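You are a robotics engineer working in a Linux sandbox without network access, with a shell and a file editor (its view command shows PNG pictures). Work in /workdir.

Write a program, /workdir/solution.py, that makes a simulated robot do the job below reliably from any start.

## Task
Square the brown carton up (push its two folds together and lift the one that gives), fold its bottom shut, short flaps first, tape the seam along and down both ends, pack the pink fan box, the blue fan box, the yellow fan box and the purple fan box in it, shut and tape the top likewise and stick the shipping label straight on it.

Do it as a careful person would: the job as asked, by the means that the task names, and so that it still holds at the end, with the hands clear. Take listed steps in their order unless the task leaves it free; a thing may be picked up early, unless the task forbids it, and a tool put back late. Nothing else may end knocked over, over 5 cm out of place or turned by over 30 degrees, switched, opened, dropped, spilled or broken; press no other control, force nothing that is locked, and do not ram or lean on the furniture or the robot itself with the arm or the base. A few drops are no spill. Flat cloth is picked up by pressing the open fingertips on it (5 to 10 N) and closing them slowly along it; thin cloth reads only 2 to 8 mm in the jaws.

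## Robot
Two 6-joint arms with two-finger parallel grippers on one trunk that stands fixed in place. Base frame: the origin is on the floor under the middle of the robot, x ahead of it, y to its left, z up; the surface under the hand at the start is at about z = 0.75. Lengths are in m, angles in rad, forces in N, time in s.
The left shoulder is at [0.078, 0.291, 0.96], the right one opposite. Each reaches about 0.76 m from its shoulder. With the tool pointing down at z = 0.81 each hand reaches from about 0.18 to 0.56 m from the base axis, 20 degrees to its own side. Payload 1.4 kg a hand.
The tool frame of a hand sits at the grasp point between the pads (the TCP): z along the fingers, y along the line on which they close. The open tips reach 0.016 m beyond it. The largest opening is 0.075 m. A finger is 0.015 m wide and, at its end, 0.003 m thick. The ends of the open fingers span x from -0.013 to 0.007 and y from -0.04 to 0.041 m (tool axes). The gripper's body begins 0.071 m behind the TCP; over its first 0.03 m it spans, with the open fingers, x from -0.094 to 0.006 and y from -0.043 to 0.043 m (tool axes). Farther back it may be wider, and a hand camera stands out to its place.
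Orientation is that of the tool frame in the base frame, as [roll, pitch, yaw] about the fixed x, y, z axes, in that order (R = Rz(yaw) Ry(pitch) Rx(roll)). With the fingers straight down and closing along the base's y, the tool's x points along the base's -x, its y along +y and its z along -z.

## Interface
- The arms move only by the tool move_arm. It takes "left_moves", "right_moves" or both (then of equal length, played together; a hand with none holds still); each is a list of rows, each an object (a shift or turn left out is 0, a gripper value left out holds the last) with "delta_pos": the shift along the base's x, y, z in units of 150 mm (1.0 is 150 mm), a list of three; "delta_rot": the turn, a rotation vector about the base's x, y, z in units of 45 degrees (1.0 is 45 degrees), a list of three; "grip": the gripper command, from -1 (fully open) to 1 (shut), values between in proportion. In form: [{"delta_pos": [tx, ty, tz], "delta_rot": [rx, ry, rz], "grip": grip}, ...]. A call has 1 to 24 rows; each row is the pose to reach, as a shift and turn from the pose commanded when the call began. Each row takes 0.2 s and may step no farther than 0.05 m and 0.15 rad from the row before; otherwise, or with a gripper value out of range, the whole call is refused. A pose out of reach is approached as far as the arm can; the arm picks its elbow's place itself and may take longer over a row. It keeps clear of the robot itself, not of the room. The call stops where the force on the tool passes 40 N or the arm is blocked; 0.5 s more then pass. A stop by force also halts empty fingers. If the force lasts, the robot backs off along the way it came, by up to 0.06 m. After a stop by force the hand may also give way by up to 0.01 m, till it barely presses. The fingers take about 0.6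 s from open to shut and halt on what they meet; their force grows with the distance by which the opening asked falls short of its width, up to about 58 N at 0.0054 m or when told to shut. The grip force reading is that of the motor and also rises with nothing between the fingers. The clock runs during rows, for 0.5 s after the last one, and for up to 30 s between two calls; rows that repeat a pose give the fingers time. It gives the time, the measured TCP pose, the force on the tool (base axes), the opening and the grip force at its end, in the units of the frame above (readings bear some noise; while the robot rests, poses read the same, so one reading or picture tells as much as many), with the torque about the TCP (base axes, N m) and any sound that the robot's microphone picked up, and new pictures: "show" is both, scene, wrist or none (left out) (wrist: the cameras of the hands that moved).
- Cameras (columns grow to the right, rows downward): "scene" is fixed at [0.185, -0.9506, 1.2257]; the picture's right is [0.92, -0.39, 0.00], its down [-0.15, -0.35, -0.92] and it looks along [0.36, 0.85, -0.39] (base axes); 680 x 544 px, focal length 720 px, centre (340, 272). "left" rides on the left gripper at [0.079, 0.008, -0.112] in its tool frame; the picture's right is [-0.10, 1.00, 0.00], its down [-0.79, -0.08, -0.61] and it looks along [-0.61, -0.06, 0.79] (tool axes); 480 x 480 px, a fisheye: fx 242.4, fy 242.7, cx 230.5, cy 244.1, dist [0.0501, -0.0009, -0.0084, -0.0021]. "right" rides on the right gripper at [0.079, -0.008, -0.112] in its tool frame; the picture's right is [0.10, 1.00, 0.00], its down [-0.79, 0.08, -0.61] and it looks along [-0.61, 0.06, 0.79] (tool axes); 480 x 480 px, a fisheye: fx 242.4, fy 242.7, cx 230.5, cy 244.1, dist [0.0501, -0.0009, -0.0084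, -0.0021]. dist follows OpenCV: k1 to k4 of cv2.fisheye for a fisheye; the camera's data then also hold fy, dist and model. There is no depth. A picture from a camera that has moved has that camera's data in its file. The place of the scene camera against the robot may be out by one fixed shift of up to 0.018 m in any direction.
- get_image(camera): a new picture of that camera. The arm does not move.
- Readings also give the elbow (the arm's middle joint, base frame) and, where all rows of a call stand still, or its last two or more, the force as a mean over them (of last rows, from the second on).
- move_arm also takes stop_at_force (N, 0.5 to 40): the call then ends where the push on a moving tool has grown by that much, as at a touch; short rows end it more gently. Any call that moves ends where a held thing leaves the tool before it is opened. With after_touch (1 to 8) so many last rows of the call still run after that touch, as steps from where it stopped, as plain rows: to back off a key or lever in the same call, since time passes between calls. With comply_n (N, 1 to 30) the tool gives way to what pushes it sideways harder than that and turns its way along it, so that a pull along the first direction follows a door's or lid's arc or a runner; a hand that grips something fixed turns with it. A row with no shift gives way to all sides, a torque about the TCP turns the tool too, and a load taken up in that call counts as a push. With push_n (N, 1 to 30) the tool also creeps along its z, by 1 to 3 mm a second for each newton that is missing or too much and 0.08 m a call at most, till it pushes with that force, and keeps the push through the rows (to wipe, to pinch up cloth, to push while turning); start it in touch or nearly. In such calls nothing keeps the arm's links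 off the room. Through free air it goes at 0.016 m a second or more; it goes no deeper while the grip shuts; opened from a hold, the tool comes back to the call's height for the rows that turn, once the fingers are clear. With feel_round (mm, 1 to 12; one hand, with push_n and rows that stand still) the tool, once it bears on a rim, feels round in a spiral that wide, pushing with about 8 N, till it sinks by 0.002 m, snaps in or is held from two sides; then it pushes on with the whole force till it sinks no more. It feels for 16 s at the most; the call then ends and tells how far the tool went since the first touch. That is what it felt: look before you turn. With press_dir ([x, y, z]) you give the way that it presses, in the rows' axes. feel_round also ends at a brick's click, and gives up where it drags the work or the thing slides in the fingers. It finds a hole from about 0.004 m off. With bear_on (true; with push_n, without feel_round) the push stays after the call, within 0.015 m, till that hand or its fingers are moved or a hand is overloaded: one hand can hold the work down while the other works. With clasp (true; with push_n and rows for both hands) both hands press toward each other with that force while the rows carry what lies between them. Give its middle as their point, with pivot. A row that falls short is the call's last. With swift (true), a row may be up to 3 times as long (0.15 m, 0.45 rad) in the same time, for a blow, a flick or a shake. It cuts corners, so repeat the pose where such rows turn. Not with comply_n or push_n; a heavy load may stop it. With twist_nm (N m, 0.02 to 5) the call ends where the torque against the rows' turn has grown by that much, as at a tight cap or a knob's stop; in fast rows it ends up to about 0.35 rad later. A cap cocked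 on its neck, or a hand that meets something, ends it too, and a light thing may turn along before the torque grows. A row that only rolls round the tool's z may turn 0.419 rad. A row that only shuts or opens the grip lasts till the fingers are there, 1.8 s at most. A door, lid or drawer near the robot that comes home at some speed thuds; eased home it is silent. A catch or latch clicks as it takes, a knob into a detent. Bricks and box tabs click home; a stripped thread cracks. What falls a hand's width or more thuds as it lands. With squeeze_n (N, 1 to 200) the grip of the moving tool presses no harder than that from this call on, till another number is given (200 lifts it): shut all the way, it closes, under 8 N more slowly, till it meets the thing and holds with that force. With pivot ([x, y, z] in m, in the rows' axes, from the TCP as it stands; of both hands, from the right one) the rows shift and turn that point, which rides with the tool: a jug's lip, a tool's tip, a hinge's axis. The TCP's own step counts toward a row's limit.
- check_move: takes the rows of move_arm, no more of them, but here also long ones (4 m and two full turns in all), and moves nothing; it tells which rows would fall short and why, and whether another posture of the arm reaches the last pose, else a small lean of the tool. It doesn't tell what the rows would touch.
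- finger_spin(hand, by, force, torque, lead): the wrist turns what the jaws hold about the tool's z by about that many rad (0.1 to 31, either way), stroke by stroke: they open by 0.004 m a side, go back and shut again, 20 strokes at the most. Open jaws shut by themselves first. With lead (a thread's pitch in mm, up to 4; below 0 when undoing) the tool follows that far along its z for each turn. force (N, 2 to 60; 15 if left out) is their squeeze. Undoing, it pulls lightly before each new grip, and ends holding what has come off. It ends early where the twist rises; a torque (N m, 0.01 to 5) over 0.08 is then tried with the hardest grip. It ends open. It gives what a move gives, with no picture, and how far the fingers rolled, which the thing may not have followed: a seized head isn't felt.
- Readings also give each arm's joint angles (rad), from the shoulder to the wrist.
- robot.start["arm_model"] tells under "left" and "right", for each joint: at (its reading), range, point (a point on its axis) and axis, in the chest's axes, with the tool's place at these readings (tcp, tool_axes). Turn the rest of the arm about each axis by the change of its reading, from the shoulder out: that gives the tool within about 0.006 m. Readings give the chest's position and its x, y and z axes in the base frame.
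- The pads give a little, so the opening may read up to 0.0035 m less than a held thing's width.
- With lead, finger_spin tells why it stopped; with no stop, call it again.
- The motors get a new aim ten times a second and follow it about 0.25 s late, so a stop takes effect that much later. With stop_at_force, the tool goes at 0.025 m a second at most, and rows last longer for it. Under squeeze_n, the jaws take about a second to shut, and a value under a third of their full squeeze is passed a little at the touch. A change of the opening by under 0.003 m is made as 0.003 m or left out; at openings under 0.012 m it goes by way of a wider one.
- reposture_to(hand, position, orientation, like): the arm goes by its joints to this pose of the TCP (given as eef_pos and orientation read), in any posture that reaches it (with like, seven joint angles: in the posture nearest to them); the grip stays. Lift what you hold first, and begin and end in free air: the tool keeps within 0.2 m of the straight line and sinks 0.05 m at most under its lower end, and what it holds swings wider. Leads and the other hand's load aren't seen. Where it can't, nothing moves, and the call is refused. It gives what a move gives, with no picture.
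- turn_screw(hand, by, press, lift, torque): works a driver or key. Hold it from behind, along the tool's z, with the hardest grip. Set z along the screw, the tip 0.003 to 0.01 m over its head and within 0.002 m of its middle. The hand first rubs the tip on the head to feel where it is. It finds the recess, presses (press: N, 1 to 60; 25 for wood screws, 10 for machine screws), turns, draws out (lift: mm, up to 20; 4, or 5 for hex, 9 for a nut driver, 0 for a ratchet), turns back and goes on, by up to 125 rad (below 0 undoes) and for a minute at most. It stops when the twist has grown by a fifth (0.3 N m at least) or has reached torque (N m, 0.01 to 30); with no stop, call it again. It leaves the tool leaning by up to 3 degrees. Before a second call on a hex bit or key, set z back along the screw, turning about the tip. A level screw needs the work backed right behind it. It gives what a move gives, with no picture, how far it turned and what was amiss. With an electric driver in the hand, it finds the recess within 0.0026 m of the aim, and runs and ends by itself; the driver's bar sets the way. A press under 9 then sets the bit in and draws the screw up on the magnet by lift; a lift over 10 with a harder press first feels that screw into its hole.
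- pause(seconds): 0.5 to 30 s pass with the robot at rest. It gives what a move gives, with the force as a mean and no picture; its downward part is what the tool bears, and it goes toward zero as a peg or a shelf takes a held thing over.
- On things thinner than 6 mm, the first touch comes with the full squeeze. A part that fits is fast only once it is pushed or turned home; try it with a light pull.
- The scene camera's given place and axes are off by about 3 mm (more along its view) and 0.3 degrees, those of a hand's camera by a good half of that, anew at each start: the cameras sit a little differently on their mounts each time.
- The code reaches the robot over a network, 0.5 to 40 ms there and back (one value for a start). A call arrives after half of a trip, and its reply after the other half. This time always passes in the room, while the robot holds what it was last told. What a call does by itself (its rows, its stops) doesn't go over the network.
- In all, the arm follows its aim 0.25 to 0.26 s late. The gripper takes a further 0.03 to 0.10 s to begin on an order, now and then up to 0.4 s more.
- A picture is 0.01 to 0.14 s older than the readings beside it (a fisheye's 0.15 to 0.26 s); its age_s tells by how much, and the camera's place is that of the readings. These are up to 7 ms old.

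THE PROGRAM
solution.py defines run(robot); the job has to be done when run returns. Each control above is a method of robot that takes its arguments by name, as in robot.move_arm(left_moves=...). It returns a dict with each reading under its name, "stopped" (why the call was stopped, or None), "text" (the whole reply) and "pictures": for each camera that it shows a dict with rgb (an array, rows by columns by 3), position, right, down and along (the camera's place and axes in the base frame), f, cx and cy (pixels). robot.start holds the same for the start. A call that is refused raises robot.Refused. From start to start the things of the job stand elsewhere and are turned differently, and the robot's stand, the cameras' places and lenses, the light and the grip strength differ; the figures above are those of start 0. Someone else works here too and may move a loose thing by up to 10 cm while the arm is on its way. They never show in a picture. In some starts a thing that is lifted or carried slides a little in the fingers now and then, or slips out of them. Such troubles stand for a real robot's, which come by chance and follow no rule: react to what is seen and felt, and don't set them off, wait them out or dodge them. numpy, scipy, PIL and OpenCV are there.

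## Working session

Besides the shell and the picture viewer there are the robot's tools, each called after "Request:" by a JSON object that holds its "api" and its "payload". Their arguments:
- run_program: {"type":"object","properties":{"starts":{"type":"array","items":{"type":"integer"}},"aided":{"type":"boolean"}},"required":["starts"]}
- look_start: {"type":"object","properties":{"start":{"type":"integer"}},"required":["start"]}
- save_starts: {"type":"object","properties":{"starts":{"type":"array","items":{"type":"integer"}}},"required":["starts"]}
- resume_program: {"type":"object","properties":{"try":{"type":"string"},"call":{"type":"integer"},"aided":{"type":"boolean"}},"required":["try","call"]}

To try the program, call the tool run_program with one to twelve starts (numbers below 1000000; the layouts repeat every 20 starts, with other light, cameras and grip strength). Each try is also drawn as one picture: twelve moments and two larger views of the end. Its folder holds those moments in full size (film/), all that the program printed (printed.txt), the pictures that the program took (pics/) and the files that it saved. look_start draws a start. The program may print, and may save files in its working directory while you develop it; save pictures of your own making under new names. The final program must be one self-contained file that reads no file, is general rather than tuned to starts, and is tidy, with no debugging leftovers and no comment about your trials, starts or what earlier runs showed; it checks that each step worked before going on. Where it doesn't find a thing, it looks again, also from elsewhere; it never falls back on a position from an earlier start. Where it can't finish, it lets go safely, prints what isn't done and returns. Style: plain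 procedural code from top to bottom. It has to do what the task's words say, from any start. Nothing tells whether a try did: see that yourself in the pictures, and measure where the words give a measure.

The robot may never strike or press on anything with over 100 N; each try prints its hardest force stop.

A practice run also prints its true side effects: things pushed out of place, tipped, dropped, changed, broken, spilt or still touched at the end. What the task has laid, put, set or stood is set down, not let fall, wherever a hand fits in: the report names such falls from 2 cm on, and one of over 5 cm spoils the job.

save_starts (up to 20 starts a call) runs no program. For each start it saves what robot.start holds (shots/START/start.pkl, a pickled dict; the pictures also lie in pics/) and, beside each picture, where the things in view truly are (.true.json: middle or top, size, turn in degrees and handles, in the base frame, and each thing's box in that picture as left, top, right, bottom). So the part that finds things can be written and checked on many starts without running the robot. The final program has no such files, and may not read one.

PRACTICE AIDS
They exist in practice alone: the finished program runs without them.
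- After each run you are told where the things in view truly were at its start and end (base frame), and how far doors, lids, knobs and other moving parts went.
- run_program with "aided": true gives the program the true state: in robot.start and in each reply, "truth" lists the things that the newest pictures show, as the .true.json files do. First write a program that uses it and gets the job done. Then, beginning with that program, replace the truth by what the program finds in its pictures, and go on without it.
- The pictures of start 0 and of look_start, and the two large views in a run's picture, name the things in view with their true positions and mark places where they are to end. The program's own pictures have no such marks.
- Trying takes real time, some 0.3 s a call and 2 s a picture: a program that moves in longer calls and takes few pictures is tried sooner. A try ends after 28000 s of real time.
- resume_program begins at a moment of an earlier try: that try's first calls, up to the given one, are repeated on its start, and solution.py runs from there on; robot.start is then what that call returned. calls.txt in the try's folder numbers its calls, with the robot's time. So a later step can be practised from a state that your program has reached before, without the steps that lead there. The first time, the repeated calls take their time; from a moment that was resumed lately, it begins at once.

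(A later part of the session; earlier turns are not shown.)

Request:
{"api": "run_program", "payload": {"starts": [252,255,257,258,259,261,262,263,264,265]}}

```text
start 252: the program ran to its end; ended at 1695 s after 815 calls; force stops 0; side effects: none; picture: runs/084_start252/film.png
truly, at the start (base frame, m): pink fan box middle [0.533, 0.001, 0.77], turned -136.0 degrees; brown carton inside top [0.273, -0.087, 0.838], turned -86.0 degrees; blue fan box middle [0.269, 0.178, 0.77], turned -11.0 degrees; yellow fan box middle [0.519, -0.176, 0.77], turned 111.0 degrees; purple fan box middle [0.45, 0.177, 0.77], turned 40.0 degrees; shipping label middle [0.598, -0.394, 0.825], turned -85.0 degrees; brown carton back wall middle [0.328, -0.254, 0.762], turned to 178.0 degrees (shut 90.0, open 0.0); brown carton back top flap middle [0.421, -0.248, 0.762], turned to 0.0 degrees (shut 90.0, open 0.0); brown carton right wall middle [0.33, -0.289, 0.755], turned to 2.0 degrees (shut 90.0, open 0.0); brown carton right top flap middle [0.42, -0.283, 0.755], turned to -0.0 degrees (shut 90.0, open 0.0); brown carton back bottom flap middle [0.234, -0.26, 0.762], turned to 0.0 degrees (shut 90.0, open 0.0); brown carton right bottom flap middle [0.24, -0.294, 0.755], turned to -0.0 degrees (shut 90.0, open 0.0); brown carton left wall middle [0.315, -0.049, 0.759], turned to 2.0 degrees (shut 90.0, open 0.0); brown carton left bottom flap middle [0.225, -0.055, 0.759], turned to 0.0 degrees (shut 90.0, open 0.0); brown carton front top flap middle [0.411, -0.079, 0.752], turned to 0.0 degrees (shut 90.0, open 0.0); brown carton front bottom flap middle [0.224, -0.09, 0.752], turned to 0.0 degrees (shut 90.0, open 0.0)
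truly, at the end (base frame, m): brown carton middle [0.34, -0.217, 0.802], turned 130.0 degrees; brown carton inside top [0.406, -0.162, 0.758], turned 130.0 degrees; shipping label middle [0.436, -0.131, 0.855], turned -140.0 degrees; red tape gun middle [0.354, -0.54, 0.779], turned 24.0 degrees; brown carton front top flap middle [0.373, -0.19, 0.853], turned to 90.1 degrees (shut 90.0, open 0.0); brown carton left top flap middle [0.453, -0.221, 0.849], turned to 89.9 degrees (shut 90.0, open 0.0); brown carton left wall middle [0.482, -0.253, 0.802], turned to 87.7 degrees (shut 90.0, open 0.0); brown carton front bottom flap middle [0.373, -0.19, 0.752], turned to 90.0 degrees (shut 90.0, open 0.0); brown carton back top flap middle [0.436, -0.129, 0.853], turned to 90.1 degrees (shut 90.0, open 0.0); brown carton right top flap middle [0.355, -0.098, 0.849], turned to 90.3 degrees (shut 90.0, open 0.0); small black plug middle [0.269, -0.764, 0.754], turned 0.0 degrees; small white plug middle [0.313, -0.764, 0.754], turned 0.0 degrees; small pink plug middle [0.225, -0.764, 0.754], turned 0.0 degrees; small purple plug middle [0.357, -0.764, 0.754], turned 0.0 degrees; label feeder middle [0.623, -0.392, 0.787], turned -85.0 degrees; brown carton right wall middle [0.327, -0.066, 0.802], turned to 87.7 degrees (shut 90.0, open 0.0)
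truly, parts that move: brown carton back wall turns from 90 (shut) to 0 (open) degrees: 178 at the start, 45 to 178 on the way, 92.3 at the end; brown carton back top flap turns from 90 (shut) to 0 (open) degrees: 0 at the start, -1 to 90.3 on the way, 90.1 at the end; brown carton right wall turns from 90 (shut) to 0 (open) degrees: 2 at the start, 2 to 135 on the way, 87.7 at the end; brown carton right top flap turns from 90 (shut) to 0 (open) degrees: -0 at the start, -0 to 149.8 on the way, 90.3 at the end; brown carton back bottom flap turns from 90 (shut) to 0 (open) degrees: 0 at the start, 0 to 90.3 on the way, 90 at the end; brown carton right bottom flap turns from 90 (shut) to 0 (open) degrees: -0 at the start, -0 to 165.7 on the way, 89.7 at the end; brown carton left wall turns from 90 (shut) to 0 (open) degrees: 2 at the start, 2 to 135 on the way, 87.7 at the end; brown carton left bottom flap turns from 90 (shut) to 0 (open) degrees: 0 at the start, 0 to 147.9 on the way, 89.7 at the end
The carton is packed, taped and labelled.

start 255: the program ran to its end; ended at 1781 s after 876 calls; force stops 0; side effects: none; picture: runs/084_start255/film.png
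truly, at the start (base frame, m): pink fan box middle [0.405, 0.237, 0.77], turned -152.0 degrees; brown carton inside top [0.43, 0.055, 0.838], turned -90.0 degrees; blue fan box middle [0.446, 0.362, 0.77], turned 12.0 degrees; yellow fan box middle [0.711, 0.179, 0.77], turned 86.0 degrees; purple fan box middle [0.664, 0.316, 0.77], turned -2.0 degrees; shipping label middle [0.73, -0.23, 0.825], turned -90.0 degrees; brown carton back bottom flap middle [0.381, -0.115, 0.762], turned to 0.0 degrees (shut 90.0, open 0.0); brown carton right bottom flap middle [0.385, -0.15, 0.755], turned to -0.0 degrees (shut 90.0, open 0.0); brown carton front bottom flap middle [0.381, 0.055, 0.752], turned to 0.0 degrees (shut 90.0, open 0.0); brown carton left bottom flap middle [0.385, 0.09, 0.759], turned to 0.0 degrees (shut 90.0, open 0.0); brown carton back wall middle [0.475, -0.115, 0.762], turned to 178.0 degrees (shut 90.0, open 0.0); brown carton right wall middle [0.475, -0.15, 0.755], turned to 2.0 degrees (shut 90.0, open 0.0); brown carton left wall middle [0.475, 0.09, 0.759], turned to 2.0 degrees (shut 90.0, open 0.0); brown carton back top flap middle [0.569, -0.115, 0.762], turned to 0.0 degrees (shut 90.0, open 0.0); brown carton left top flap middle [0.565, 0.09, 0.759], turned to 0.0 degrees (shut 90.0, open 0.0); brown carton right top flap middle [0.565, -0.15, 0.755], turned to -0.0 degrees (shut 90.0, open 0.0)
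truly, at the end (base frame, m): brown carton middle [0.367, -0.225, 0.802], turned 134.0 degrees; shipping label middle [0.455, -0.141, 0.855], turned -136.0 degrees; brown carton front top flap middle [0.398, -0.195, 0.853], turned to 90.0 degrees (shut 90.0, open 0.0); small pink plug middle [0.375, -0.614, 0.754], turned 0.0 degrees; small black plug middle [0.419, -0.614, 0.754], turned 0.0 degrees; brown carton left top flap middle [0.482, -0.221, 0.849], turned to 89.8 degrees (shut 90.0, open 0.0); red tape gun middle [0.511, -0.375, 0.779], turned 11.0 degrees; small white plug middle [0.463, -0.614, 0.754], turned 0.0 degrees; brown carton left wall middle [0.513, -0.251, 0.802], turned to 88.5 degrees (shut 90.0, open 0.0); brown carton front bottom flap middle [0.398, -0.195, 0.752], turned to 90.0 degrees (shut 90.0, open 0.0); small purple plug middle [0.507, -0.614, 0.754], turned 0.0 degrees; brown carton right top flap middle [0.374, -0.106, 0.849], turned to 89.9 degrees (shut 90.0, open 0.0); brown carton back top flap middle [0.458, -0.132, 0.853], turned to 90.1 degrees (shut 90.0, open 0.0); brown carton right wall middle [0.343, -0.076, 0.802], turned to 88.5 degrees (shut 90.0, open 0.0); brown carton back wall middle [0.489, -0.102, 0.802], turned to 91.5 degrees (shut 90.0, open 0.0)
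truly, parts that move: brown carton back bottom flap turns from 90 (shut) to 0 (open) degrees: 0 at the start, -0.7 to 90.6 on the way, 90 at the end; brown carton right bottom flap turns from 90 (shut) to 0 (open) degrees: -0 at the start, -0 to 163.2 on the way, 89.7 at the end; brown carton front bottom flap turns from 90 (shut) to 0 (open) degrees: 0 at the start, 0 to 90.4 on the way, 90 at the end; brown carton left bottom flap turns from 90 (shut) to 0 (open) degrees: 0 at the start, 0 to 147.8 on the way, 89.7 at the end; brown carton back wall turns from 90 (shut) to 0 (open) degrees: 178 at the start, 45 to 178 on the way, 91.5 at the end; brown carton right wall turns from 90 (shut) to 0 (open) degrees: 2 at the start, 2 to 135 on the way, 88.5 at the end; brown carton left wall turns from 90 (shut) to 0 (open) degrees: 2 at the start, 2 to 135 on the way, 88.5 at the end; brown carton back top flap turns from 90 (shut) to 0 (open) degrees: 0 at the start, -0.9 to 90.3 on the way, 90.1 at the end
The left hand has lost the purple box.
The right hand has lost the purple box.
The carton is packed, taped and labelled.

start 257: the program ran to its end; ended at 1825 s after 880 calls; force stops 0; side effects: none; picture: runs/084_start257/film.png
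truly, at the start (base frame, m): brown carton middle [0.421, -0.143, 0.752], turned -82.0 degrees; pink fan box middle [0.435, 0.083, 0.77], turned -5.0 degrees; brown carton inside top [0.377, -0.15, 0.838], turned -82.0 degrees; blue fan box middle [0.376, 0.214, 0.77], turned -5.0 degrees; yellow fan box middle [0.582, 0.151, 0.77], turned 157.0 degrees; purple fan box middle [0.635, -0.125, 0.77], turned -67.0 degrees; shipping label middle [0.713, -0.403, 0.825], turned -116.0 degrees; brown carton front bottom flap middle [0.328, -0.156, 0.752], turned to 0.0 degrees (shut 90.0, open 0.0); brown carton left bottom flap middle [0.327, -0.121, 0.759], turned to 0.0 degrees (shut 90.0, open 0.0); brown carton left wall middle [0.416, -0.108, 0.759], turned to 2.0 degrees (shut 90.0, open 0.0); brown carton back bottom flap middle [0.352, -0.325, 0.762], turned to 0.0 degrees (shut 90.0, open 0.0); brown carton back wall middle [0.445, -0.311, 0.762], turned to 178.0 degrees (shut 90.0, open 0.0); brown carton right bottom flap middle [0.361, -0.359, 0.755], turned to -0.0 degrees (shut 90.0, open 0.0); brown carton right wall middle [0.45, -0.346, 0.755], turned to 2.0 degrees (shut 90.0, open 0.0); brown carton front top flap middle [0.514, -0.13, 0.752], turned to 0.0 degrees (shut 90.0, open 0.0); brown carton left top flap middle [0.505, -0.096, 0.759], turned to 0.0 degrees (shut 90.0, open 0.0)
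truly, at the end (base frame, m): brown carton middle [0.342, -0.223, 0.802], turned 130.0 degrees; shipping label middle [0.435, -0.139, 0.855], turned -140.0 degrees; red tape gun middle [0.441, -0.547, 0.779], turned 26.0 degrees; brown carton front top flap middle [0.375, -0.195, 0.853], turned to 90.1 degrees (shut 90.0, open 0.0); brown carton left top flap middle [0.456, -0.226, 0.849], turned to 89.8 degrees (shut 90.0, open 0.0); brown carton left wall middle [0.484, -0.258, 0.802], turned to 87.7 degrees (shut 90.0, open 0.0); brown carton front bottom flap middle [0.375, -0.195, 0.752], turned to 90.0 degrees (shut 90.0, open 0.0); brown carton back top flap middle [0.438, -0.134, 0.853], turned to 90.1 degrees (shut 90.0, open 0.0); brown carton right top flap middle [0.357, -0.103, 0.849], turned to 90.0 degrees (shut 90.0, open 0.0); small pink plug middle [0.325, -0.764, 0.754], turned 0.0 degrees; small black plug middle [0.369, -0.764, 0.754], turned 0.0 degrees; small white plug middle [0.413, -0.764, 0.754], turned 0.0 degrees; brown carton right wall middle [0.329, -0.071, 0.802], turned to 87.7 degrees (shut 90.0, open 0.0); brown carton back wall middle [0.471, -0.107, 0.802], turned to 92.3 degrees (shut 90.0, open 0.0); small purple plug middle [0.457, -0.764, 0.754], turned 0.0 degrees
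truly, parts that move: brown carton front bottom flap turns from 90 (shut) to 0 (open) degrees: 0 at the start, -3.2 to 90.4 on the way, 90 at the end; brown carton left bottom flap turns from 90 (shut) to 0 (open) degrees: 0 at the start, 0 to 148.5 on the way, 89.7 at the end; brown carton left wall turns from 90 (shut) to 0 (open) degrees: 2 at the start, 2 to 135 on the way, 87.7 at the end; brown carton back bottom flap turns from 90 (shut) to 0 (open) degrees: 0 at the start, -2.5 to 90.5 on the way, 90 at the end; brown carton back wall turns from 90 (shut) to 0 (open) degrees: 178 at the start, 45 to 178 on the way, 92.3 at the end; brown carton right bottom flap turns from 90 (shut) to 0 (open) degrees: -0 at the start, -0 to 165.5 on the way, 89.7 at the end; brown carton right wall turns from 90 (shut) to 0 (open) degrees: 2 at the start, 2 to 135 on the way, 87.7 at the end; brown carton front top flap turns from 90 (shut) to 0 (open) degrees: 0 at the start, -106.4 to 90.3 on the way, 90.1 at the end
The left hand has lost the yellow box.
The carton is packed, taped and labelled.

start 258: the simulator could not run this start; take another

start 259: the program ran to its end; ended at 1666 s after 790 calls; force stops 0; side effects: none; picture: runs/084_start259/film.png
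truly, at the start (base frame, m): pink fan box middle [0.282, 0.074, 0.77], turned 167.0 degrees; brown carton inside top [0.28, -0.095, 0.838], turned -90.0 degrees; blue fan box middle [0.254, 0.203, 0.77], turned 163.0 degrees; yellow fan box middle [0.529, -0.123, 0.77], turned 62.0 degrees; purple fan box middle [0.445, 0.185, 0.77], turned 3.0 degrees; shipping label middle [0.58, -0.38, 0.825], turned -90.0 degrees; brown carton back wall middle [0.325, -0.265, 0.762], turned to 178.0 degrees (shut 90.0, open 0.0); brown carton back top flap middle [0.419, -0.265, 0.762], turned to 0.0 degrees (shut 90.0, open 0.0); brown carton back bottom flap middle [0.231, -0.265, 0.762], turned to 0.0 degrees (shut 90.0, open 0.0); brown carton left bottom flap middle [0.235, -0.06, 0.759], turned to 0.0 degrees (shut 90.0, open 0.0); brown carton left wall middle [0.325, -0.06, 0.759], turned to 2.0 degrees (shut 90.0, open 0.0); brown carton front top flap middle [0.419, -0.095, 0.752], turned to 0.0 degrees (shut 90.0, open 0.0); brown carton front bottom flap middle [0.231, -0.095, 0.752], turned to 0.0 degrees (shut 90.0, open 0.0); brown carton left top flap middle [0.415, -0.06, 0.759], turned to 0.0 degrees (shut 90.0, open 0.0); red tape gun middle [0.359, -0.526, 0.779], turned 10.0 degrees; label feeder middle [0.606, -0.38, 0.787], turned -90.0 degrees
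truly, at the end (base frame, m): brown carton middle [0.341, -0.226, 0.802], turned 132.0 degrees; brown carton inside top [0.406, -0.168, 0.758], turned 132.0 degrees; shipping label middle [0.433, -0.139, 0.855], turned -139.0 degrees; red tape gun middle [0.361, -0.529, 0.779], turned 11.0 degrees; brown carton front top flap middle [0.373, -0.197, 0.853], turned to 90.1 degrees (shut 90.0, open 0.0); brown carton left top flap middle [0.454, -0.226, 0.849], turned to 89.8 degrees (shut 90.0, open 0.0); brown carton left wall middle [0.484, -0.257, 0.802], turned to 87.7 degrees (shut 90.0, open 0.0); brown carton front bottom flap middle [0.373, -0.197, 0.752], turned to 90.0 degrees (shut 90.0, open 0.0); brown carton back top flap middle [0.434, -0.135, 0.853], turned to 90.1 degrees (shut 90.0, open 0.0); brown carton right top flap middle [0.352, -0.106, 0.849], turned to 89.9 degrees (shut 90.0, open 0.0); small black plug middle [0.269, -0.764, 0.754], turned 0.0 degrees; small white plug middle [0.313, -0.764, 0.754], turned 0.0 degrees; label feeder middle [0.606, -0.38, 0.787], turned -90.0 degrees; small pink plug middle [0.225, -0.764, 0.754], turned 0.0 degrees; small purple plug middle [0.357, -0.764, 0.754], turned 0.0 degrees; brown carton right wall middle [0.323, -0.075, 0.802], turned to 87.7 degrees (shut 90.0, open 0.0)
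truly, parts that move: brown carton back wall turns from 90 (shut) to 0 (open) degrees: 178 at the start, 45 to 178 on the way, 92.3 at the end; brown carton back top flap turns from 90 (shut) to 0 (open) degrees: 0 at the start, -0.8 to 90.3 on the way, 90.1 at the end; brown carton back bottom flap turns from 90 (shut) to 0 (open) degrees: 0 at the start, -1.7 to 90.4 on the way, 90 at the end; brown carton left bottom flap turns from 90 (shut) to 0 (open) degrees: 0 at the start, 0 to 147.8 on the way, 89.7 at the end; brown carton left wall turns from 90 (shut) to 0 (open) degrees: 2 at the start, 2 to 135 on the way, 87.7 at the end; brown carton front top flap turns from 90 (shut) to 0 (open) degrees: 0 at the start, -108.4 to 90.3 on the way, 90.1 at the end; brown carton front bottom flap turns from 90 (shut) to 0 (open) degrees: 0 at the start, -1.5 to 90.3 on the way, 90 at the end; brown carton left top flap turns from 90 (shut) to 0 (open) degrees: 0 at the start, 0 to 97.5 on the way, 89.8 at the end
The carton is packed, taped and labelled.

start 261: the program ran to its end; ended at 1726 s after 832 calls; force stops 0; side effects: none; picture: runs/084_start261/film.png
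truly, at the start (base frame, m): brown carton middle [0.325, -0.045, 0.752], turned -90.0 degrees; pink fan box middle [0.378, 0.146, 0.77], turned 169.0 degrees; brown carton inside top [0.28, -0.045, 0.838], turned -90.0 degrees; blue fan box middle [0.258, 0.155, 0.77], turned -100.0 degrees; yellow fan box middle [0.549, 0.119, 0.77], turned 55.0 degrees; purple fan box middle [0.445, 0.235, 0.77], turned 3.0 degrees; shipping label middle [0.58, -0.33, 0.825], turned -90.0 degrees; brown carton left wall middle [0.325, -0.01, 0.759], turned to 2.0 degrees (shut 90.0, open 0.0); brown carton back wall middle [0.325, -0.215, 0.762], turned to 178.0 degrees (shut 90.0, open 0.0); brown carton front bottom flap middle [0.231, -0.045, 0.752], turned to 0.0 degrees (shut 90.0, open 0.0); brown carton front top flap middle [0.419, -0.045, 0.752], turned to 0.0 degrees (shut 90.0, open 0.0); brown carton left bottom flap middle [0.235, -0.01, 0.759], turned to 0.0 degrees (shut 90.0, open 0.0); brown carton left top flap middle [0.415, -0.01, 0.759], turned to 0.0 degrees (shut 90.0, open 0.0); brown carton back bottom flap middle [0.231, -0.215, 0.762], turned to 0.0 degrees (shut 90.0, open 0.0); brown carton back top flap middle [0.419, -0.215, 0.762], turned to 0.0 degrees (shut 90.0, open 0.0); label feeder middle [0.606, -0.33, 0.787], turned -90.0 degrees
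truly, at the end (base frame, m): brown carton middle [0.301, -0.212, 0.802], turned 122.0 degrees; brown carton inside top [0.374, -0.166, 0.758], turned 122.0 degrees; shipping label middle [0.407, -0.14, 0.855], turned -149.0 degrees; red tape gun middle [0.362, -0.483, 0.779], turned 12.0 degrees; brown carton left top flap middle [0.413, -0.23, 0.849], turned to 89.9 degrees (shut 90.0, open 0.0); brown carton front top flap middle [0.337, -0.189, 0.853], turned to 90.1 degrees (shut 90.0, open 0.0); brown carton left wall middle [0.438, -0.266, 0.802], turned to 87.7 degrees (shut 90.0, open 0.0); small black plug middle [0.269, -0.714, 0.754], turned 0.0 degrees; brown carton front bottom flap middle [0.337, -0.189, 0.752], turned to 90.0 degrees (shut 90.0, open 0.0); small white plug middle [0.313, -0.714, 0.754], turned 0.0 degrees; small pink plug middle [0.225, -0.714, 0.754], turned 0.0 degrees; brown carton back top flap middle [0.408, -0.137, 0.853], turned to 90.1 degrees (shut 90.0, open 0.0); small purple plug middle [0.357, -0.714, 0.754], turned 0.0 degrees; brown carton right top flap middle [0.332, -0.096, 0.849], turned to 90.1 degrees (shut 90.0, open 0.0); white test fan middle [0.498, -0.71, 0.804], turned -180.0 degrees; label feeder middle [0.606, -0.33, 0.787], turned -90.0 degrees
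truly, parts that move: brown carton left wall turns from 90 (shut) to 0 (open) degrees: 2 at the start, 2 to 135 on the way, 87.7 at the end; brown carton back wall turns from 90 (shut) to 0 (open) degrees: 178 at the start, 45 to 178 on the way, 92.3 at the end; brown carton front bottom flap turns from 90 (shut) to 0 (open) degrees: 0 at the start, 0 to 90.4 on the way, 90 at the end; brown carton front top flap turns from 90 (shut) to 0 (open) degrees: 0 at the start, -108.6 to 90.3 on the way, 90.1 at the end; brown carton left bottom flap turns from 90 (shut) to 0 (open) degrees: 0 at the start, 0 to 149.2 on the way, 89.7 at the end; brown carton left top flap turns from 90 (shut) to 0 (open) degrees: 0 at the start, 0 to 97.4 on the way, 89.9 at the end; brown carton back bottom flap turns from 90 (shut) to 0 (open) degrees: 0 at the start, 0 to 90.5 on the way, 90 at the end; brown carton back top flap turns from 90 (shut) to 0 (open) degrees: 0 at the start, -0.8 to 90.3 on the way, 90.1 at the end
The carton is packed, taped and labelled.

start 262: the program ran to its end; ended at 1743 s after 863 calls; force stops 0; side effects: none; picture: runs/084_start262/film.png
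truly, at the start (base frame, m): brown carton middle [0.31, -0.072, 0.752], turned -82.0 degrees; pink fan box middle [0.347, 0.12, 0.77], turned 3.0 degrees; brown carton inside top [0.266, -0.078, 0.838], turned -82.0 degrees; blue fan box middle [0.339, 0.217, 0.77], turned 24.0 degrees; yellow fan box middle [0.508, 0.211, 0.77], turned -56.0 degrees; purple fan box middle [0.611, 0.207, 0.77], turned -84.0 degrees; shipping label middle [0.587, -0.285, 0.825], turned -85.0 degrees; brown carton left wall middle [0.305, -0.037, 0.759], turned to 2.0 degrees (shut 90.0, open 0.0); brown carton left bottom flap middle [0.216, -0.05, 0.759], turned to 0.0 degrees (shut 90.0, open 0.0); brown carton front bottom flap middle [0.217, -0.085, 0.752], turned to 0.0 degrees (shut 90.0, open 0.0); brown carton left top flap middle [0.394, -0.025, 0.759], turned to 0.0 degrees (shut 90.0, open 0.0); brown carton front top flap middle [0.403, -0.059, 0.752], turned to 0.0 degrees (shut 90.0, open 0.0); brown carton back wall middle [0.334, -0.24, 0.762], turned to 178.0 degrees (shut 90.0, open 0.0); brown carton back bottom flap middle [0.241, -0.253, 0.762], turned to 0.0 degrees (shut 90.0, open 0.0); brown carton right bottom flap middle [0.25, -0.288, 0.755], turned to -0.0 degrees (shut 90.0, open 0.0); brown carton right wall middle [0.339, -0.275, 0.755], turned to 2.0 degrees (shut 90.0, open 0.0)
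truly, at the end (base frame, m): brown carton middle [0.297, -0.217, 0.802], turned 123.0 degrees; brown carton inside top [0.37, -0.17, 0.758], turned 123.0 degrees; shipping label middle [0.398, -0.141, 0.855], turned -148.0 degrees; brown carton left top flap middle [0.409, -0.234, 0.849], turned to 89.9 degrees (shut 90.0, open 0.0); brown carton front top flap middle [0.333, -0.194, 0.853], turned to 90.1 degrees (shut 90.0, open 0.0); brown carton left wall middle [0.434, -0.269, 0.802], turned to 87.7 degrees (shut 90.0, open 0.0); red tape gun middle [0.495, -0.482, 0.779], turned 20.0 degrees; small pink plug middle [0.275, -0.714, 0.754], turned 0.0 degrees; small black plug middle [0.319, -0.714, 0.754], turned 0.0 degrees; brown carton front bottom flap middle [0.333, -0.194, 0.752], turned to 90.0 degrees (shut 90.0, open 0.0); small white plug middle [0.363, -0.714, 0.754], turned 0.0 degrees; brown carton back top flap middle [0.403, -0.141, 0.853], turned to 90.1 degrees (shut 90.0, open 0.0); small purple plug middle [0.407, -0.714, 0.754], turned 0.0 degrees; brown carton right top flap middle [0.326, -0.1, 0.849], turned to 90.2 degrees (shut 90.0, open 0.0); brown carton back wall middle [0.439, -0.117, 0.802], turned to 92.3 degrees (shut 90.0, open 0.0); brown carton right wall middle [0.302, -0.065, 0.802], turned to 87.7 degrees (shut 90.0, open 0.0)
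truly, parts that move: brown carton left wall turns from 90 (shut) to 0 (open) degrees: 2 at the start, 2 to 135 on the way, 87.7 at the end; brown carton left bottom flap turns from 90 (shut) to 0 (open) degrees: 0 at the start, 0 to 148.4 on the way, 89.7 at the end; brown carton front bottom flap turns from 90 (shut) to 0 (open) degrees: 0 at the start, 0 to 90.3 on the way, 90 at the end; brown carton left top flap turns from 90 (shut) to 0 (open) degrees: 0 at the start, 0 to 97.4 on the way, 89.9 at the end; brown carton front top flap turns from 90 (shut) to 0 (open) degrees: 0 at the start, -106.6 to 90.3 on the way, 90.1 at the end; brown carton back wall turns from 90 (shut) to 0 (open) degrees: 178 at the start, 45 to 178 on the way, 92.3 at the end; brown carton back bottom flap turns from 90 (shut) to 0 (open) degrees: 0 at the start, 0 to 90.5 on the way, 90 at the end; brown carton right bottom flap turns from 90 (shut) to 0 (open) degrees: -0 at the start, -0 to 164 on the way, 89.7 at the end
The carton is packed, taped and labelled.

start 263: the program ran to its end; ended at 1679 s after 820 calls; force stops 0; side effects: none; picture: runs/084_start263/film.png
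truly, at the start (base frame, m): brown carton middle [0.302, -0.025, 0.752], turned -81.0 degrees; pink fan box middle [0.255, 0.201, 0.77], turned -3.0 degrees; brown carton inside top [0.258, -0.032, 0.838], turned -81.0 degrees; blue fan box middle [0.261, 0.283, 0.77], turned -5.0 degrees; yellow fan box middle [0.488, 0.164, 0.77], turned -15.0 degrees; purple fan box middle [0.53, 0.025, 0.77], turned -88.0 degrees; shipping label middle [0.54, -0.253, 0.825], turned -91.0 degrees; brown carton back wall middle [0.329, -0.192, 0.762], turned to 178.0 degrees (shut 90.0, open 0.0); brown carton left wall middle [0.297, 0.01, 0.759], turned to 2.0 degrees (shut 90.0, open 0.0); brown carton back top flap middle [0.421, -0.178, 0.762], turned to 0.0 degrees (shut 90.0, open 0.0); brown carton front top flap middle [0.395, -0.01, 0.752], turned to 0.0 degrees (shut 90.0, open 0.0); brown carton back bottom flap middle [0.236, -0.207, 0.762], turned to 0.0 degrees (shut 90.0, open 0.0); brown carton front bottom flap middle [0.209, -0.039, 0.752], turned to 0.0 degrees (shut 90.0, open 0.0); brown carton left top flap middle [0.386, 0.024, 0.759], turned to 0.0 degrees (shut 90.0, open 0.0); brown carton left bottom flap middle [0.208, -0.004, 0.759], turned to 0.0 degrees (shut 90.0, open 0.0); red tape gun middle [0.33, -0.389, 0.779], turned 2.0 degrees
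truly, at the end (base frame, m): brown carton middle [0.352, -0.113, 0.802], turned 140.0 degrees; shipping label middle [0.427, -0.014, 0.855], turned -130.0 degrees; red tape gun middle [0.332, -0.394, 0.779], turned 12.0 degrees; small black plug middle [0.269, -0.664, 0.754], turned 0.0 degrees; small white plug middle [0.313, -0.664, 0.754], turned 0.0 degrees; small pink plug middle [0.225, -0.664, 0.754], turned 0.0 degrees; small purple plug middle [0.357, -0.664, 0.754], turned 0.0 degrees; white test fan middle [0.498, -0.66, 0.804], turned -180.0 degrees; label feeder middle [0.566, -0.254, 0.787], turned -91.0 degrees; brown carton front top flap middle [0.38, -0.08, 0.853], turned to 90.0 degrees (shut 90.0, open 0.0); pink test fan middle [0.498, -0.736, 0.804], turned -180.0 degrees; brown carton left top flap middle [0.465, -0.096, 0.849], turned to 89.8 degrees (shut 90.0, open 0.0); brown carton left wall middle [0.499, -0.122, 0.802], turned to 87.7 degrees (shut 90.0, open 0.0)
truly, parts that move: brown carton back wall turns from 90 (shut) to 0 (open) degrees: 178 at the start, 45 to 178 on the way, 92.3 at the end; brown carton left wall turns from 90 (shut) to 0 (open) degrees: 2 at the start, 2 to 135 on the way, 87.7 at the end; brown carton back top flap turns from 90 (shut) to 0 (open) degrees: 0 at the start, -0.1 to 90.3 on the way, 90.1 at the end; brown carton front top flap turns from 90 (shut) to 0 (open) degrees: 0 at the start, -105.3 to 90.3 on the way, 90 at the end; brown carton back bottom flap turns from 90 (shut) to 0 (open) degrees: 0 at the start, -0.2 to 90.4 on the way, 90 at the end; brown carton front bottom flap turns from 90 (shut) to 0 (open) degrees: 0 at the start, 0 to 90.3 on the way, 90 at the end; brown carton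 left top flap turns from 90 (shut) to 0 (open) degrees: 0 at the start, 0 to 97.5 on the way, 89.8 at the end; brown carton left bottom flap turns from 90 (shut) to 0 (open) degrees: 0 at the start, 0 to 147.5 on the way, 89.7 at the end
The left hand has lost the purple box.
The carton is packed, taped and labelled.

start 264: the program ran to its end; ended at 2236 s after 1103 calls; force stops 0; side effects: none; picture: runs/084_start264/film.png
truly, at the start (base frame, m): brown carton middle [0.428, 0.014, 0.752], turned -91.0 degrees; pink fan box middle [0.398, 0.213, 0.77], turned 1.0 degrees; brown carton inside top [0.384, 0.014, 0.838], turned -91.0 degrees; blue fan box middle [0.551, 0.2, 0.77], turned 2.0 degrees; yellow fan box middle [0.678, 0.098, 0.77], turned -98.0 degrees; purple fan box middle [0.611, 0.278, 0.77], turned 176.0 degrees; shipping label middle [0.774, -0.289, 0.825], turned -116.0 degrees; brown carton back bottom flap middle [0.332, -0.155, 0.762], turned to 0.0 degrees (shut 90.0, open 0.0); brown carton front bottom flap middle [0.334, 0.015, 0.752], turned to 0.0 degrees (shut 90.0, open 0.0); brown carton right bottom flap middle [0.335, -0.19, 0.755], turned to -0.0 degrees (shut 90.0, open 0.0); brown carton left bottom flap middle [0.339, 0.05, 0.759], turned to 0.0 degrees (shut 90.0, open 0.0); brown carton back wall middle [0.426, -0.156, 0.762], turned to 178.0 degrees (shut 90.0, open 0.0); brown carton right wall middle [0.425, -0.192, 0.755], turned to 2.0 degrees (shut 90.0, open 0.0); brown carton left wall middle [0.429, 0.049, 0.759], turned to 2.0 degrees (shut 90.0, open 0.0); brown carton back top flap middle [0.52, -0.158, 0.762], turned to 0.0 degrees (shut 90.0, open 0.0); brown carton right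 top flap middle [0.515, -0.193, 0.755], turned to -0.0 degrees (shut 90.0, open 0.0)
truly, at the end (base frame, m): brown carton middle [0.364, -0.228, 0.802], turned 131.0 degrees; shipping label middle [0.774, -0.289, 0.825], turned -116.0 degrees; brown carton right top flap middle [0.377, -0.108, 0.849], turned to 90.2 degrees (shut 90.0, open 0.0); brown carton back top flap middle [0.458, -0.137, 0.853], turned to 90.3 degrees (shut 90.0, open 0.0); brown carton front top flap middle [0.397, -0.199, 0.853], turned to 90.2 degrees (shut 90.0, open 0.0); brown carton right wall middle [0.347, -0.076, 0.802], turned to 87.7 degrees (shut 90.0, open 0.0); brown carton back wall middle [0.491, -0.109, 0.802], turned to 92.3 degrees (shut 90.0, open 0.0); brown carton left top flap middle [0.478, -0.228, 0.849], turned to 90.0 degrees (shut 90.0, open 0.0); red tape gun middle [0.364, -0.505, 0.779], turned 33.0 degrees; brown carton front bottom flap middle [0.397, -0.199, 0.752], turned to 90.0 degrees (shut 90.0, open 0.0); brown carton left wall middle [0.508, -0.26, 0.802], turned to 87.7 degrees (shut 90.0, open 0.0); small pink plug middle [0.375, -0.664, 0.754], turned 0.0 degrees; small black plug middle [0.419, -0.664, 0.754], turned 0.0 degrees; small white plug middle [0.463, -0.664, 0.754], turned 0.0 degrees; small purple plug middle [0.507, -0.664, 0.754], turned 0.0 degrees; white test fan middle [0.648, -0.66, 0.804], turned -180.0 degrees
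truly, parts that move: brown carton back bottom flap turns from 90 (shut) to 0 (open) degrees: 0 at the start, 0 to 90.5 on the way, 90 at the end; brown carton front bottom flap turns from 90 (shut) to 0 (open) degrees: 0 at the start, 0 to 90.3 on the way, 90 at the end; brown carton right bottom flap turns from 90 (shut) to 0 (open) degrees: -0 at the start, -0 to 166 on the way, 89.7 at the end; brown carton left bottom flap turns from 90 (shut) to 0 (open) degrees: 0 at the start, 0 to 144.3 on the way, 89.7 at the end; brown carton back wall turns from 90 (shut) to 0 (open) degrees: 178 at the start, 45 to 178 on the way, 92.3 at the end; brown carton right wall turns from 90 (shut) to 0 (open) degrees: 2 at the start, 2 to 135 on the way, 87.7 at the end; brown carton left wall turns from 90 (shut) to 0 (open) degrees: 2 at the start, 2 to 135 on the way, 87.7 at the end; brown carton back top flap turns from 90 (shut) to 0 (open) degrees: 0 at the start, -0.9 to 90.3 on the way, 90.3 at the end
The left hand has lost the pink box.
The left hand has lost the pink box.
The left hand has lost the pink box.
The right hand has lost the pink box.
Trouble: the tape does not cover the seam
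Trouble: the tape does not cover the seam
Trouble: the tape does not cover the seam
Not done: tape the top, put the tape gun back, lay the label on, smooth the label down

start 265: the program ran to its end; ended at 1824 s after 918 calls; force stops 0; side effects: none; picture: runs/084_start265/film.png
truly, at the start (base frame, m): brown carton middle [0.377, -0.138, 0.752], turned -82.0 degrees; pink fan box middle [0.515, 0.05, 0.77], turned 14.0 degrees; brown carton inside top [0.333, -0.144, 0.838], turned -82.0 degrees; blue fan box middle [0.485, 0.15, 0.77], turned -15.0 degrees; yellow fan box middle [0.674, 0.089, 0.77], turned -117.0 degrees; purple fan box middle [0.676, -0.098, 0.77], turned 100.0 degrees; shipping label middle [0.782, -0.406, 0.825], turned -110.0 degrees; brown carton front bottom flap middle [0.284, -0.15, 0.752], turned to 0.0 degrees (shut 90.0, open 0.0); brown carton back bottom flap middle [0.306, -0.319, 0.762], turned to 0.0 degrees (shut 90.0, open 0.0); brown carton left bottom flap middle [0.283, -0.115, 0.759], turned to 0.0 degrees (shut 90.0, open 0.0); brown carton back wall middle [0.399, -0.306, 0.762], turned to 178.0 degrees (shut 90.0, open 0.0); brown carton left wall middle [0.372, -0.103, 0.759], turned to 2.0 degrees (shut 90.0, open 0.0); brown carton right bottom flap middle [0.315, -0.353, 0.755], turned to -0.0 degrees (shut 90.0, open 0.0); brown carton right wall middle [0.404, -0.341, 0.755], turned to 2.0 degrees (shut 90.0, open 0.0); brown carton front top flap middle [0.47, -0.125, 0.752], turned to 0.0 degrees (shut 90.0, open 0.0); brown carton left top flap middle [0.461, -0.091, 0.759], turned to 0.0 degrees (shut 90.0, open 0.0)
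truly, at the end (base frame, m): brown carton middle [0.349, -0.226, 0.802], turned 131.0 degrees; shipping label middle [0.437, -0.145, 0.855], turned -139.0 degrees; brown carton front top flap middle [0.381, -0.198, 0.853], turned to 90.0 degrees (shut 90.0, open 0.0); brown carton left top flap middle [0.464, -0.227, 0.849], turned to 89.9 degrees (shut 90.0, open 0.0); brown carton left wall middle [0.493, -0.259, 0.802], turned to 88.7 degrees (shut 90.0, open 0.0); brown carton front bottom flap middle [0.381, -0.198, 0.752], turned to 90.0 degrees (shut 90.0, open 0.0); red tape gun middle [0.534, -0.6, 0.779], turned 39.0 degrees; brown carton right top flap middle [0.361, -0.108, 0.849], turned to 89.9 degrees (shut 90.0, open 0.0); brown carton back top flap middle [0.444, -0.137, 0.853], turned to 90.1 degrees (shut 90.0, open 0.0); brown carton right wall middle [0.332, -0.076, 0.802], turned to 88.7 degrees (shut 90.0, open 0.0); small pink plug middle [0.375, -0.814, 0.754], turned 0.0 degrees; brown carton back wall middle [0.476, -0.109, 0.802], turned to 91.3 degrees (shut 90.0, open 0.0)
truly, parts that move: brown carton front bottom flap turns from 90 (shut) to 0 (open) degrees: 0 at the start, 0 to 90.5 on the way, 90 at the end; brown carton back bottom flap turns from 90 (shut) to 0 (open) degrees: 0 at the start, 0 to 90.6 on the way, 90 at the end; brown carton left bottom flap turns from 90 (shut) to 0 (open) degrees: 0 at the start, 0 to 143.2 on the way, 89.7 at the end; brown carton back wall turns from 90 (shut) to 0 (open) degrees: 178 at the start, 45 to 178 on the way, 91.3 at the end; brown carton left wall turns from 90 (shut) to 0 (open) degrees: 2 at the start, 2 to 135 on the way, 88.7 at the end; brown carton right bottom flap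 turns from 90 (shut) to 0 (open) degrees: -0 at the start, -0 to 168.7 on the way, 89.7 at the end; brown carton right wall turns from 90 (shut) to 0 (open) degrees: 2 at the start, 2 to 135 on the way, 88.7 at the end; brown carton front top flap turns from 90 (shut) to 0 (open) degrees: 0 at the start, -106 to 90.3 on the way, 90 at the end
The carton is packed, taped and labelled.
```

```bash
cd /workdir; for d in runs/084_*; do echo $d; cat $d/printed.txt; done
```

```text
runs/084_start252
The carton is packed, taped and labelled.
runs/084_start255
The left hand has lost the purple box.
The right hand has lost the purple box.
The carton is packed, taped and labelled.
runs/084_start257
The left hand has lost the yellow box.
The carton is packed, taped and labelled.
runs/084_start258
The right hand has lost the yellow box.
The right hand has lost the yellow box.
runs/084_start259
The carton is packed, taped and labelled.
runs/084_start261
The carton is packed, taped and labelled.
runs/084_start262
The carton is packed, taped and labelled.
runs/084_start263
The left hand has lost the purple box.
The carton is packed, taped and labelled.
runs/084_start264
The left hand has lost the pink box.
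The left hand has lost the pink box.
The left hand has lost the pink box.
The right hand has lost the pink box.
Trouble: the tape does not cover the seam
Trouble: the tape does not cover the seam
Trouble: the tape does not cover the seam
Not done: tape the top, put the tape gun back, lay the label on, smooth the label down
runs/084_start265
The carton is packed, taped and labelled.
```

```bash
cd /workdir; cat fin.py fin2.py | head -60; rm -f pics/a.png pics/b.png pics/c.png; python3 fin.py 084; mv pics/a.png pics/c.png; python3 fin2.py 084; ls runs/084_start264/pics | grep png | sort -n | tail -50 | tr '\n' ' '; ls runs/084_start258; tail -3 runs/084_start258/calls.txt; ls runs/084_start258/pics | grep png | sort -n | tail -5
```

```text
import sys,glob,cv2,numpy as np
ims=[]
for run in sorted(glob.glob(f'runs/{sys.argv[1]}*')):
    f=sorted(glob.glob(run+'/film/*.png'))[-1]; im=cv2.imread(f); print(f,im.shape)
    im=im[int(im.shape[0]*.3):int(im.shape[0]*1),int(im.shape[1]*.15):int(im.shape[1]*.9)].copy()
    cv2.putText(im,run[-3:],(5,25),0,.8,(0,255,255),2); ims.append(im)
while len(ims)%4: ims.append(ims[0]*0)
cv2.imwrite('pics/a.png',np.vstack([np.hstack(ims[k:k+4]) for k in range(0,len(ims),4)]))
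import sys,glob,cv2,numpy as np,os
rows=[]
for run in sorted(glob.glob(f'runs/{sys.argv[1]}*')):
    if 'The carton is packed' not in open(run+'/printed.txt').read(): continue
    P=sorted((int(os.path.basename(f).split('_')[0]),f) for f in glob.glob(run+'/pics/*.png') if 'scene' not in f)
    gaps=[k for k in range(1,len(P)-4) if 28<=P[k][0]-P[k-1][0] and 'right' in P[k][1] and 'right' in P[k-1][1] and any('left' in p[1] for p in P[k+1:k+4])]
    sel=[]
    for k in gaps:
        L=[j for j in range(k,min(len(P),k+12)) if 'left' in P[j][1]]
        sel+=[P[L[2]][1],P[L[2]+1][1]]
    print(run,[os.path.basename(s) for s in sel])
    sel=sel[:2]+sel[-2:]+[P[-2][1],P[-1][1]]
    ims=[cv2.imread(f)[40:340,80:380].copy() for f in sel]
    for im,f in zip(ims,sel): cv2.putText(im,run[-3:]+' '+os.path.basename(f)[:-4],(5,15),0,.45,(0,255,255),1)
    rows.append(np.hstack(ims))
cv2.imwrite('pics/a.png',np.vstack(rows[:6]))
if rows[6:]: cv2.imwrite('pics/b.png',np.vstack(rows[6:]))
runs/084_start252/film/11_1695s.png (400, 640, 3)
runs/084_start255/film/11_1781s.png (400, 640, 3)
runs/084_start257/film/11_1825s.png (400, 640, 3)
runs/084_start252 ['324_left.png', '326_right.png', '787_left.png', '789_right.png']
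runs/084_start255 ['300_left.png', '303_right.png', '829_left.png', '832_right.png']
runs/084_start257 ['390_left.png', '392_right.png', '837_left.png', '839_right.png']
runs/084_start259 ['302_left.png', '304_right.png', '760_left.png', '762_right.png']
runs/084_start261 ['305_left.png', '308_right.png', '805_left.png', '807_right.png']
runs/084_start262 ['324_left.png', '326_right.png', '813_left.png', '815_right.png']
runs/084_start263 ['342_left.png', '345_right.png', '766_left.png', '769_right.png']
runs/084_start265 ['287_left.png', '290_right.png', '869_left.png', '871_right.png']
912_right.png 914_right.png 916_right.png 918_right.png 920_left.png 922_right.png 925_left.png 927_right.png 954_right.png 956_right.png 958_right.png 960_right.png 963_right.png 972_right.png 1008_right.png 1010_left.png 1012_right.png 1014_left.png 1016_right.png 1028_left.png 1030_right.png 1033_left.png 1035_right.png 1037_right.png 1040_right.png 1042_right.png 1044_left.png 1046_right.png 1048_left.png 1050_right.png 1077_right.png 1080_right.png 1082_right.png 1084_right.png 1089_right.png 1091_right.png 1094_right.png 1103_right.png 1138_right.png 1140_left.png 1142_right.png 1144_left.png 1146_right.png 1157_left.png 1159_right.png 1162_left.png 1164_right.png 1166_right.png 1169_right.png 1171_right.png pics
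printed.txt
solution.py
863_left.png
865_left.png
867_left.png
869_left.png
877_left.png
Traceback (most recent call last):
  File "/workdir/fin.py", line 4, in <module>
    f=sorted(glob.glob(run+'/film/*.png'))[-1]; im=cv2.imread(f); print(f,im.shape)
      ~~~~~~~~~~~~~~~~~~~~~~~~~~~~~~~~~~~~^^^^
IndexError: list index out of range
mv: cannot stat 'pics/a.png': No such file or directory
tail: cannot open 'runs/084_start258/calls.txt' for reading: No such file or directory
```

View /workdir/pics/c.png

```text
The path /workdir/pics/c.png does not exist. Please provide a valid path.
```

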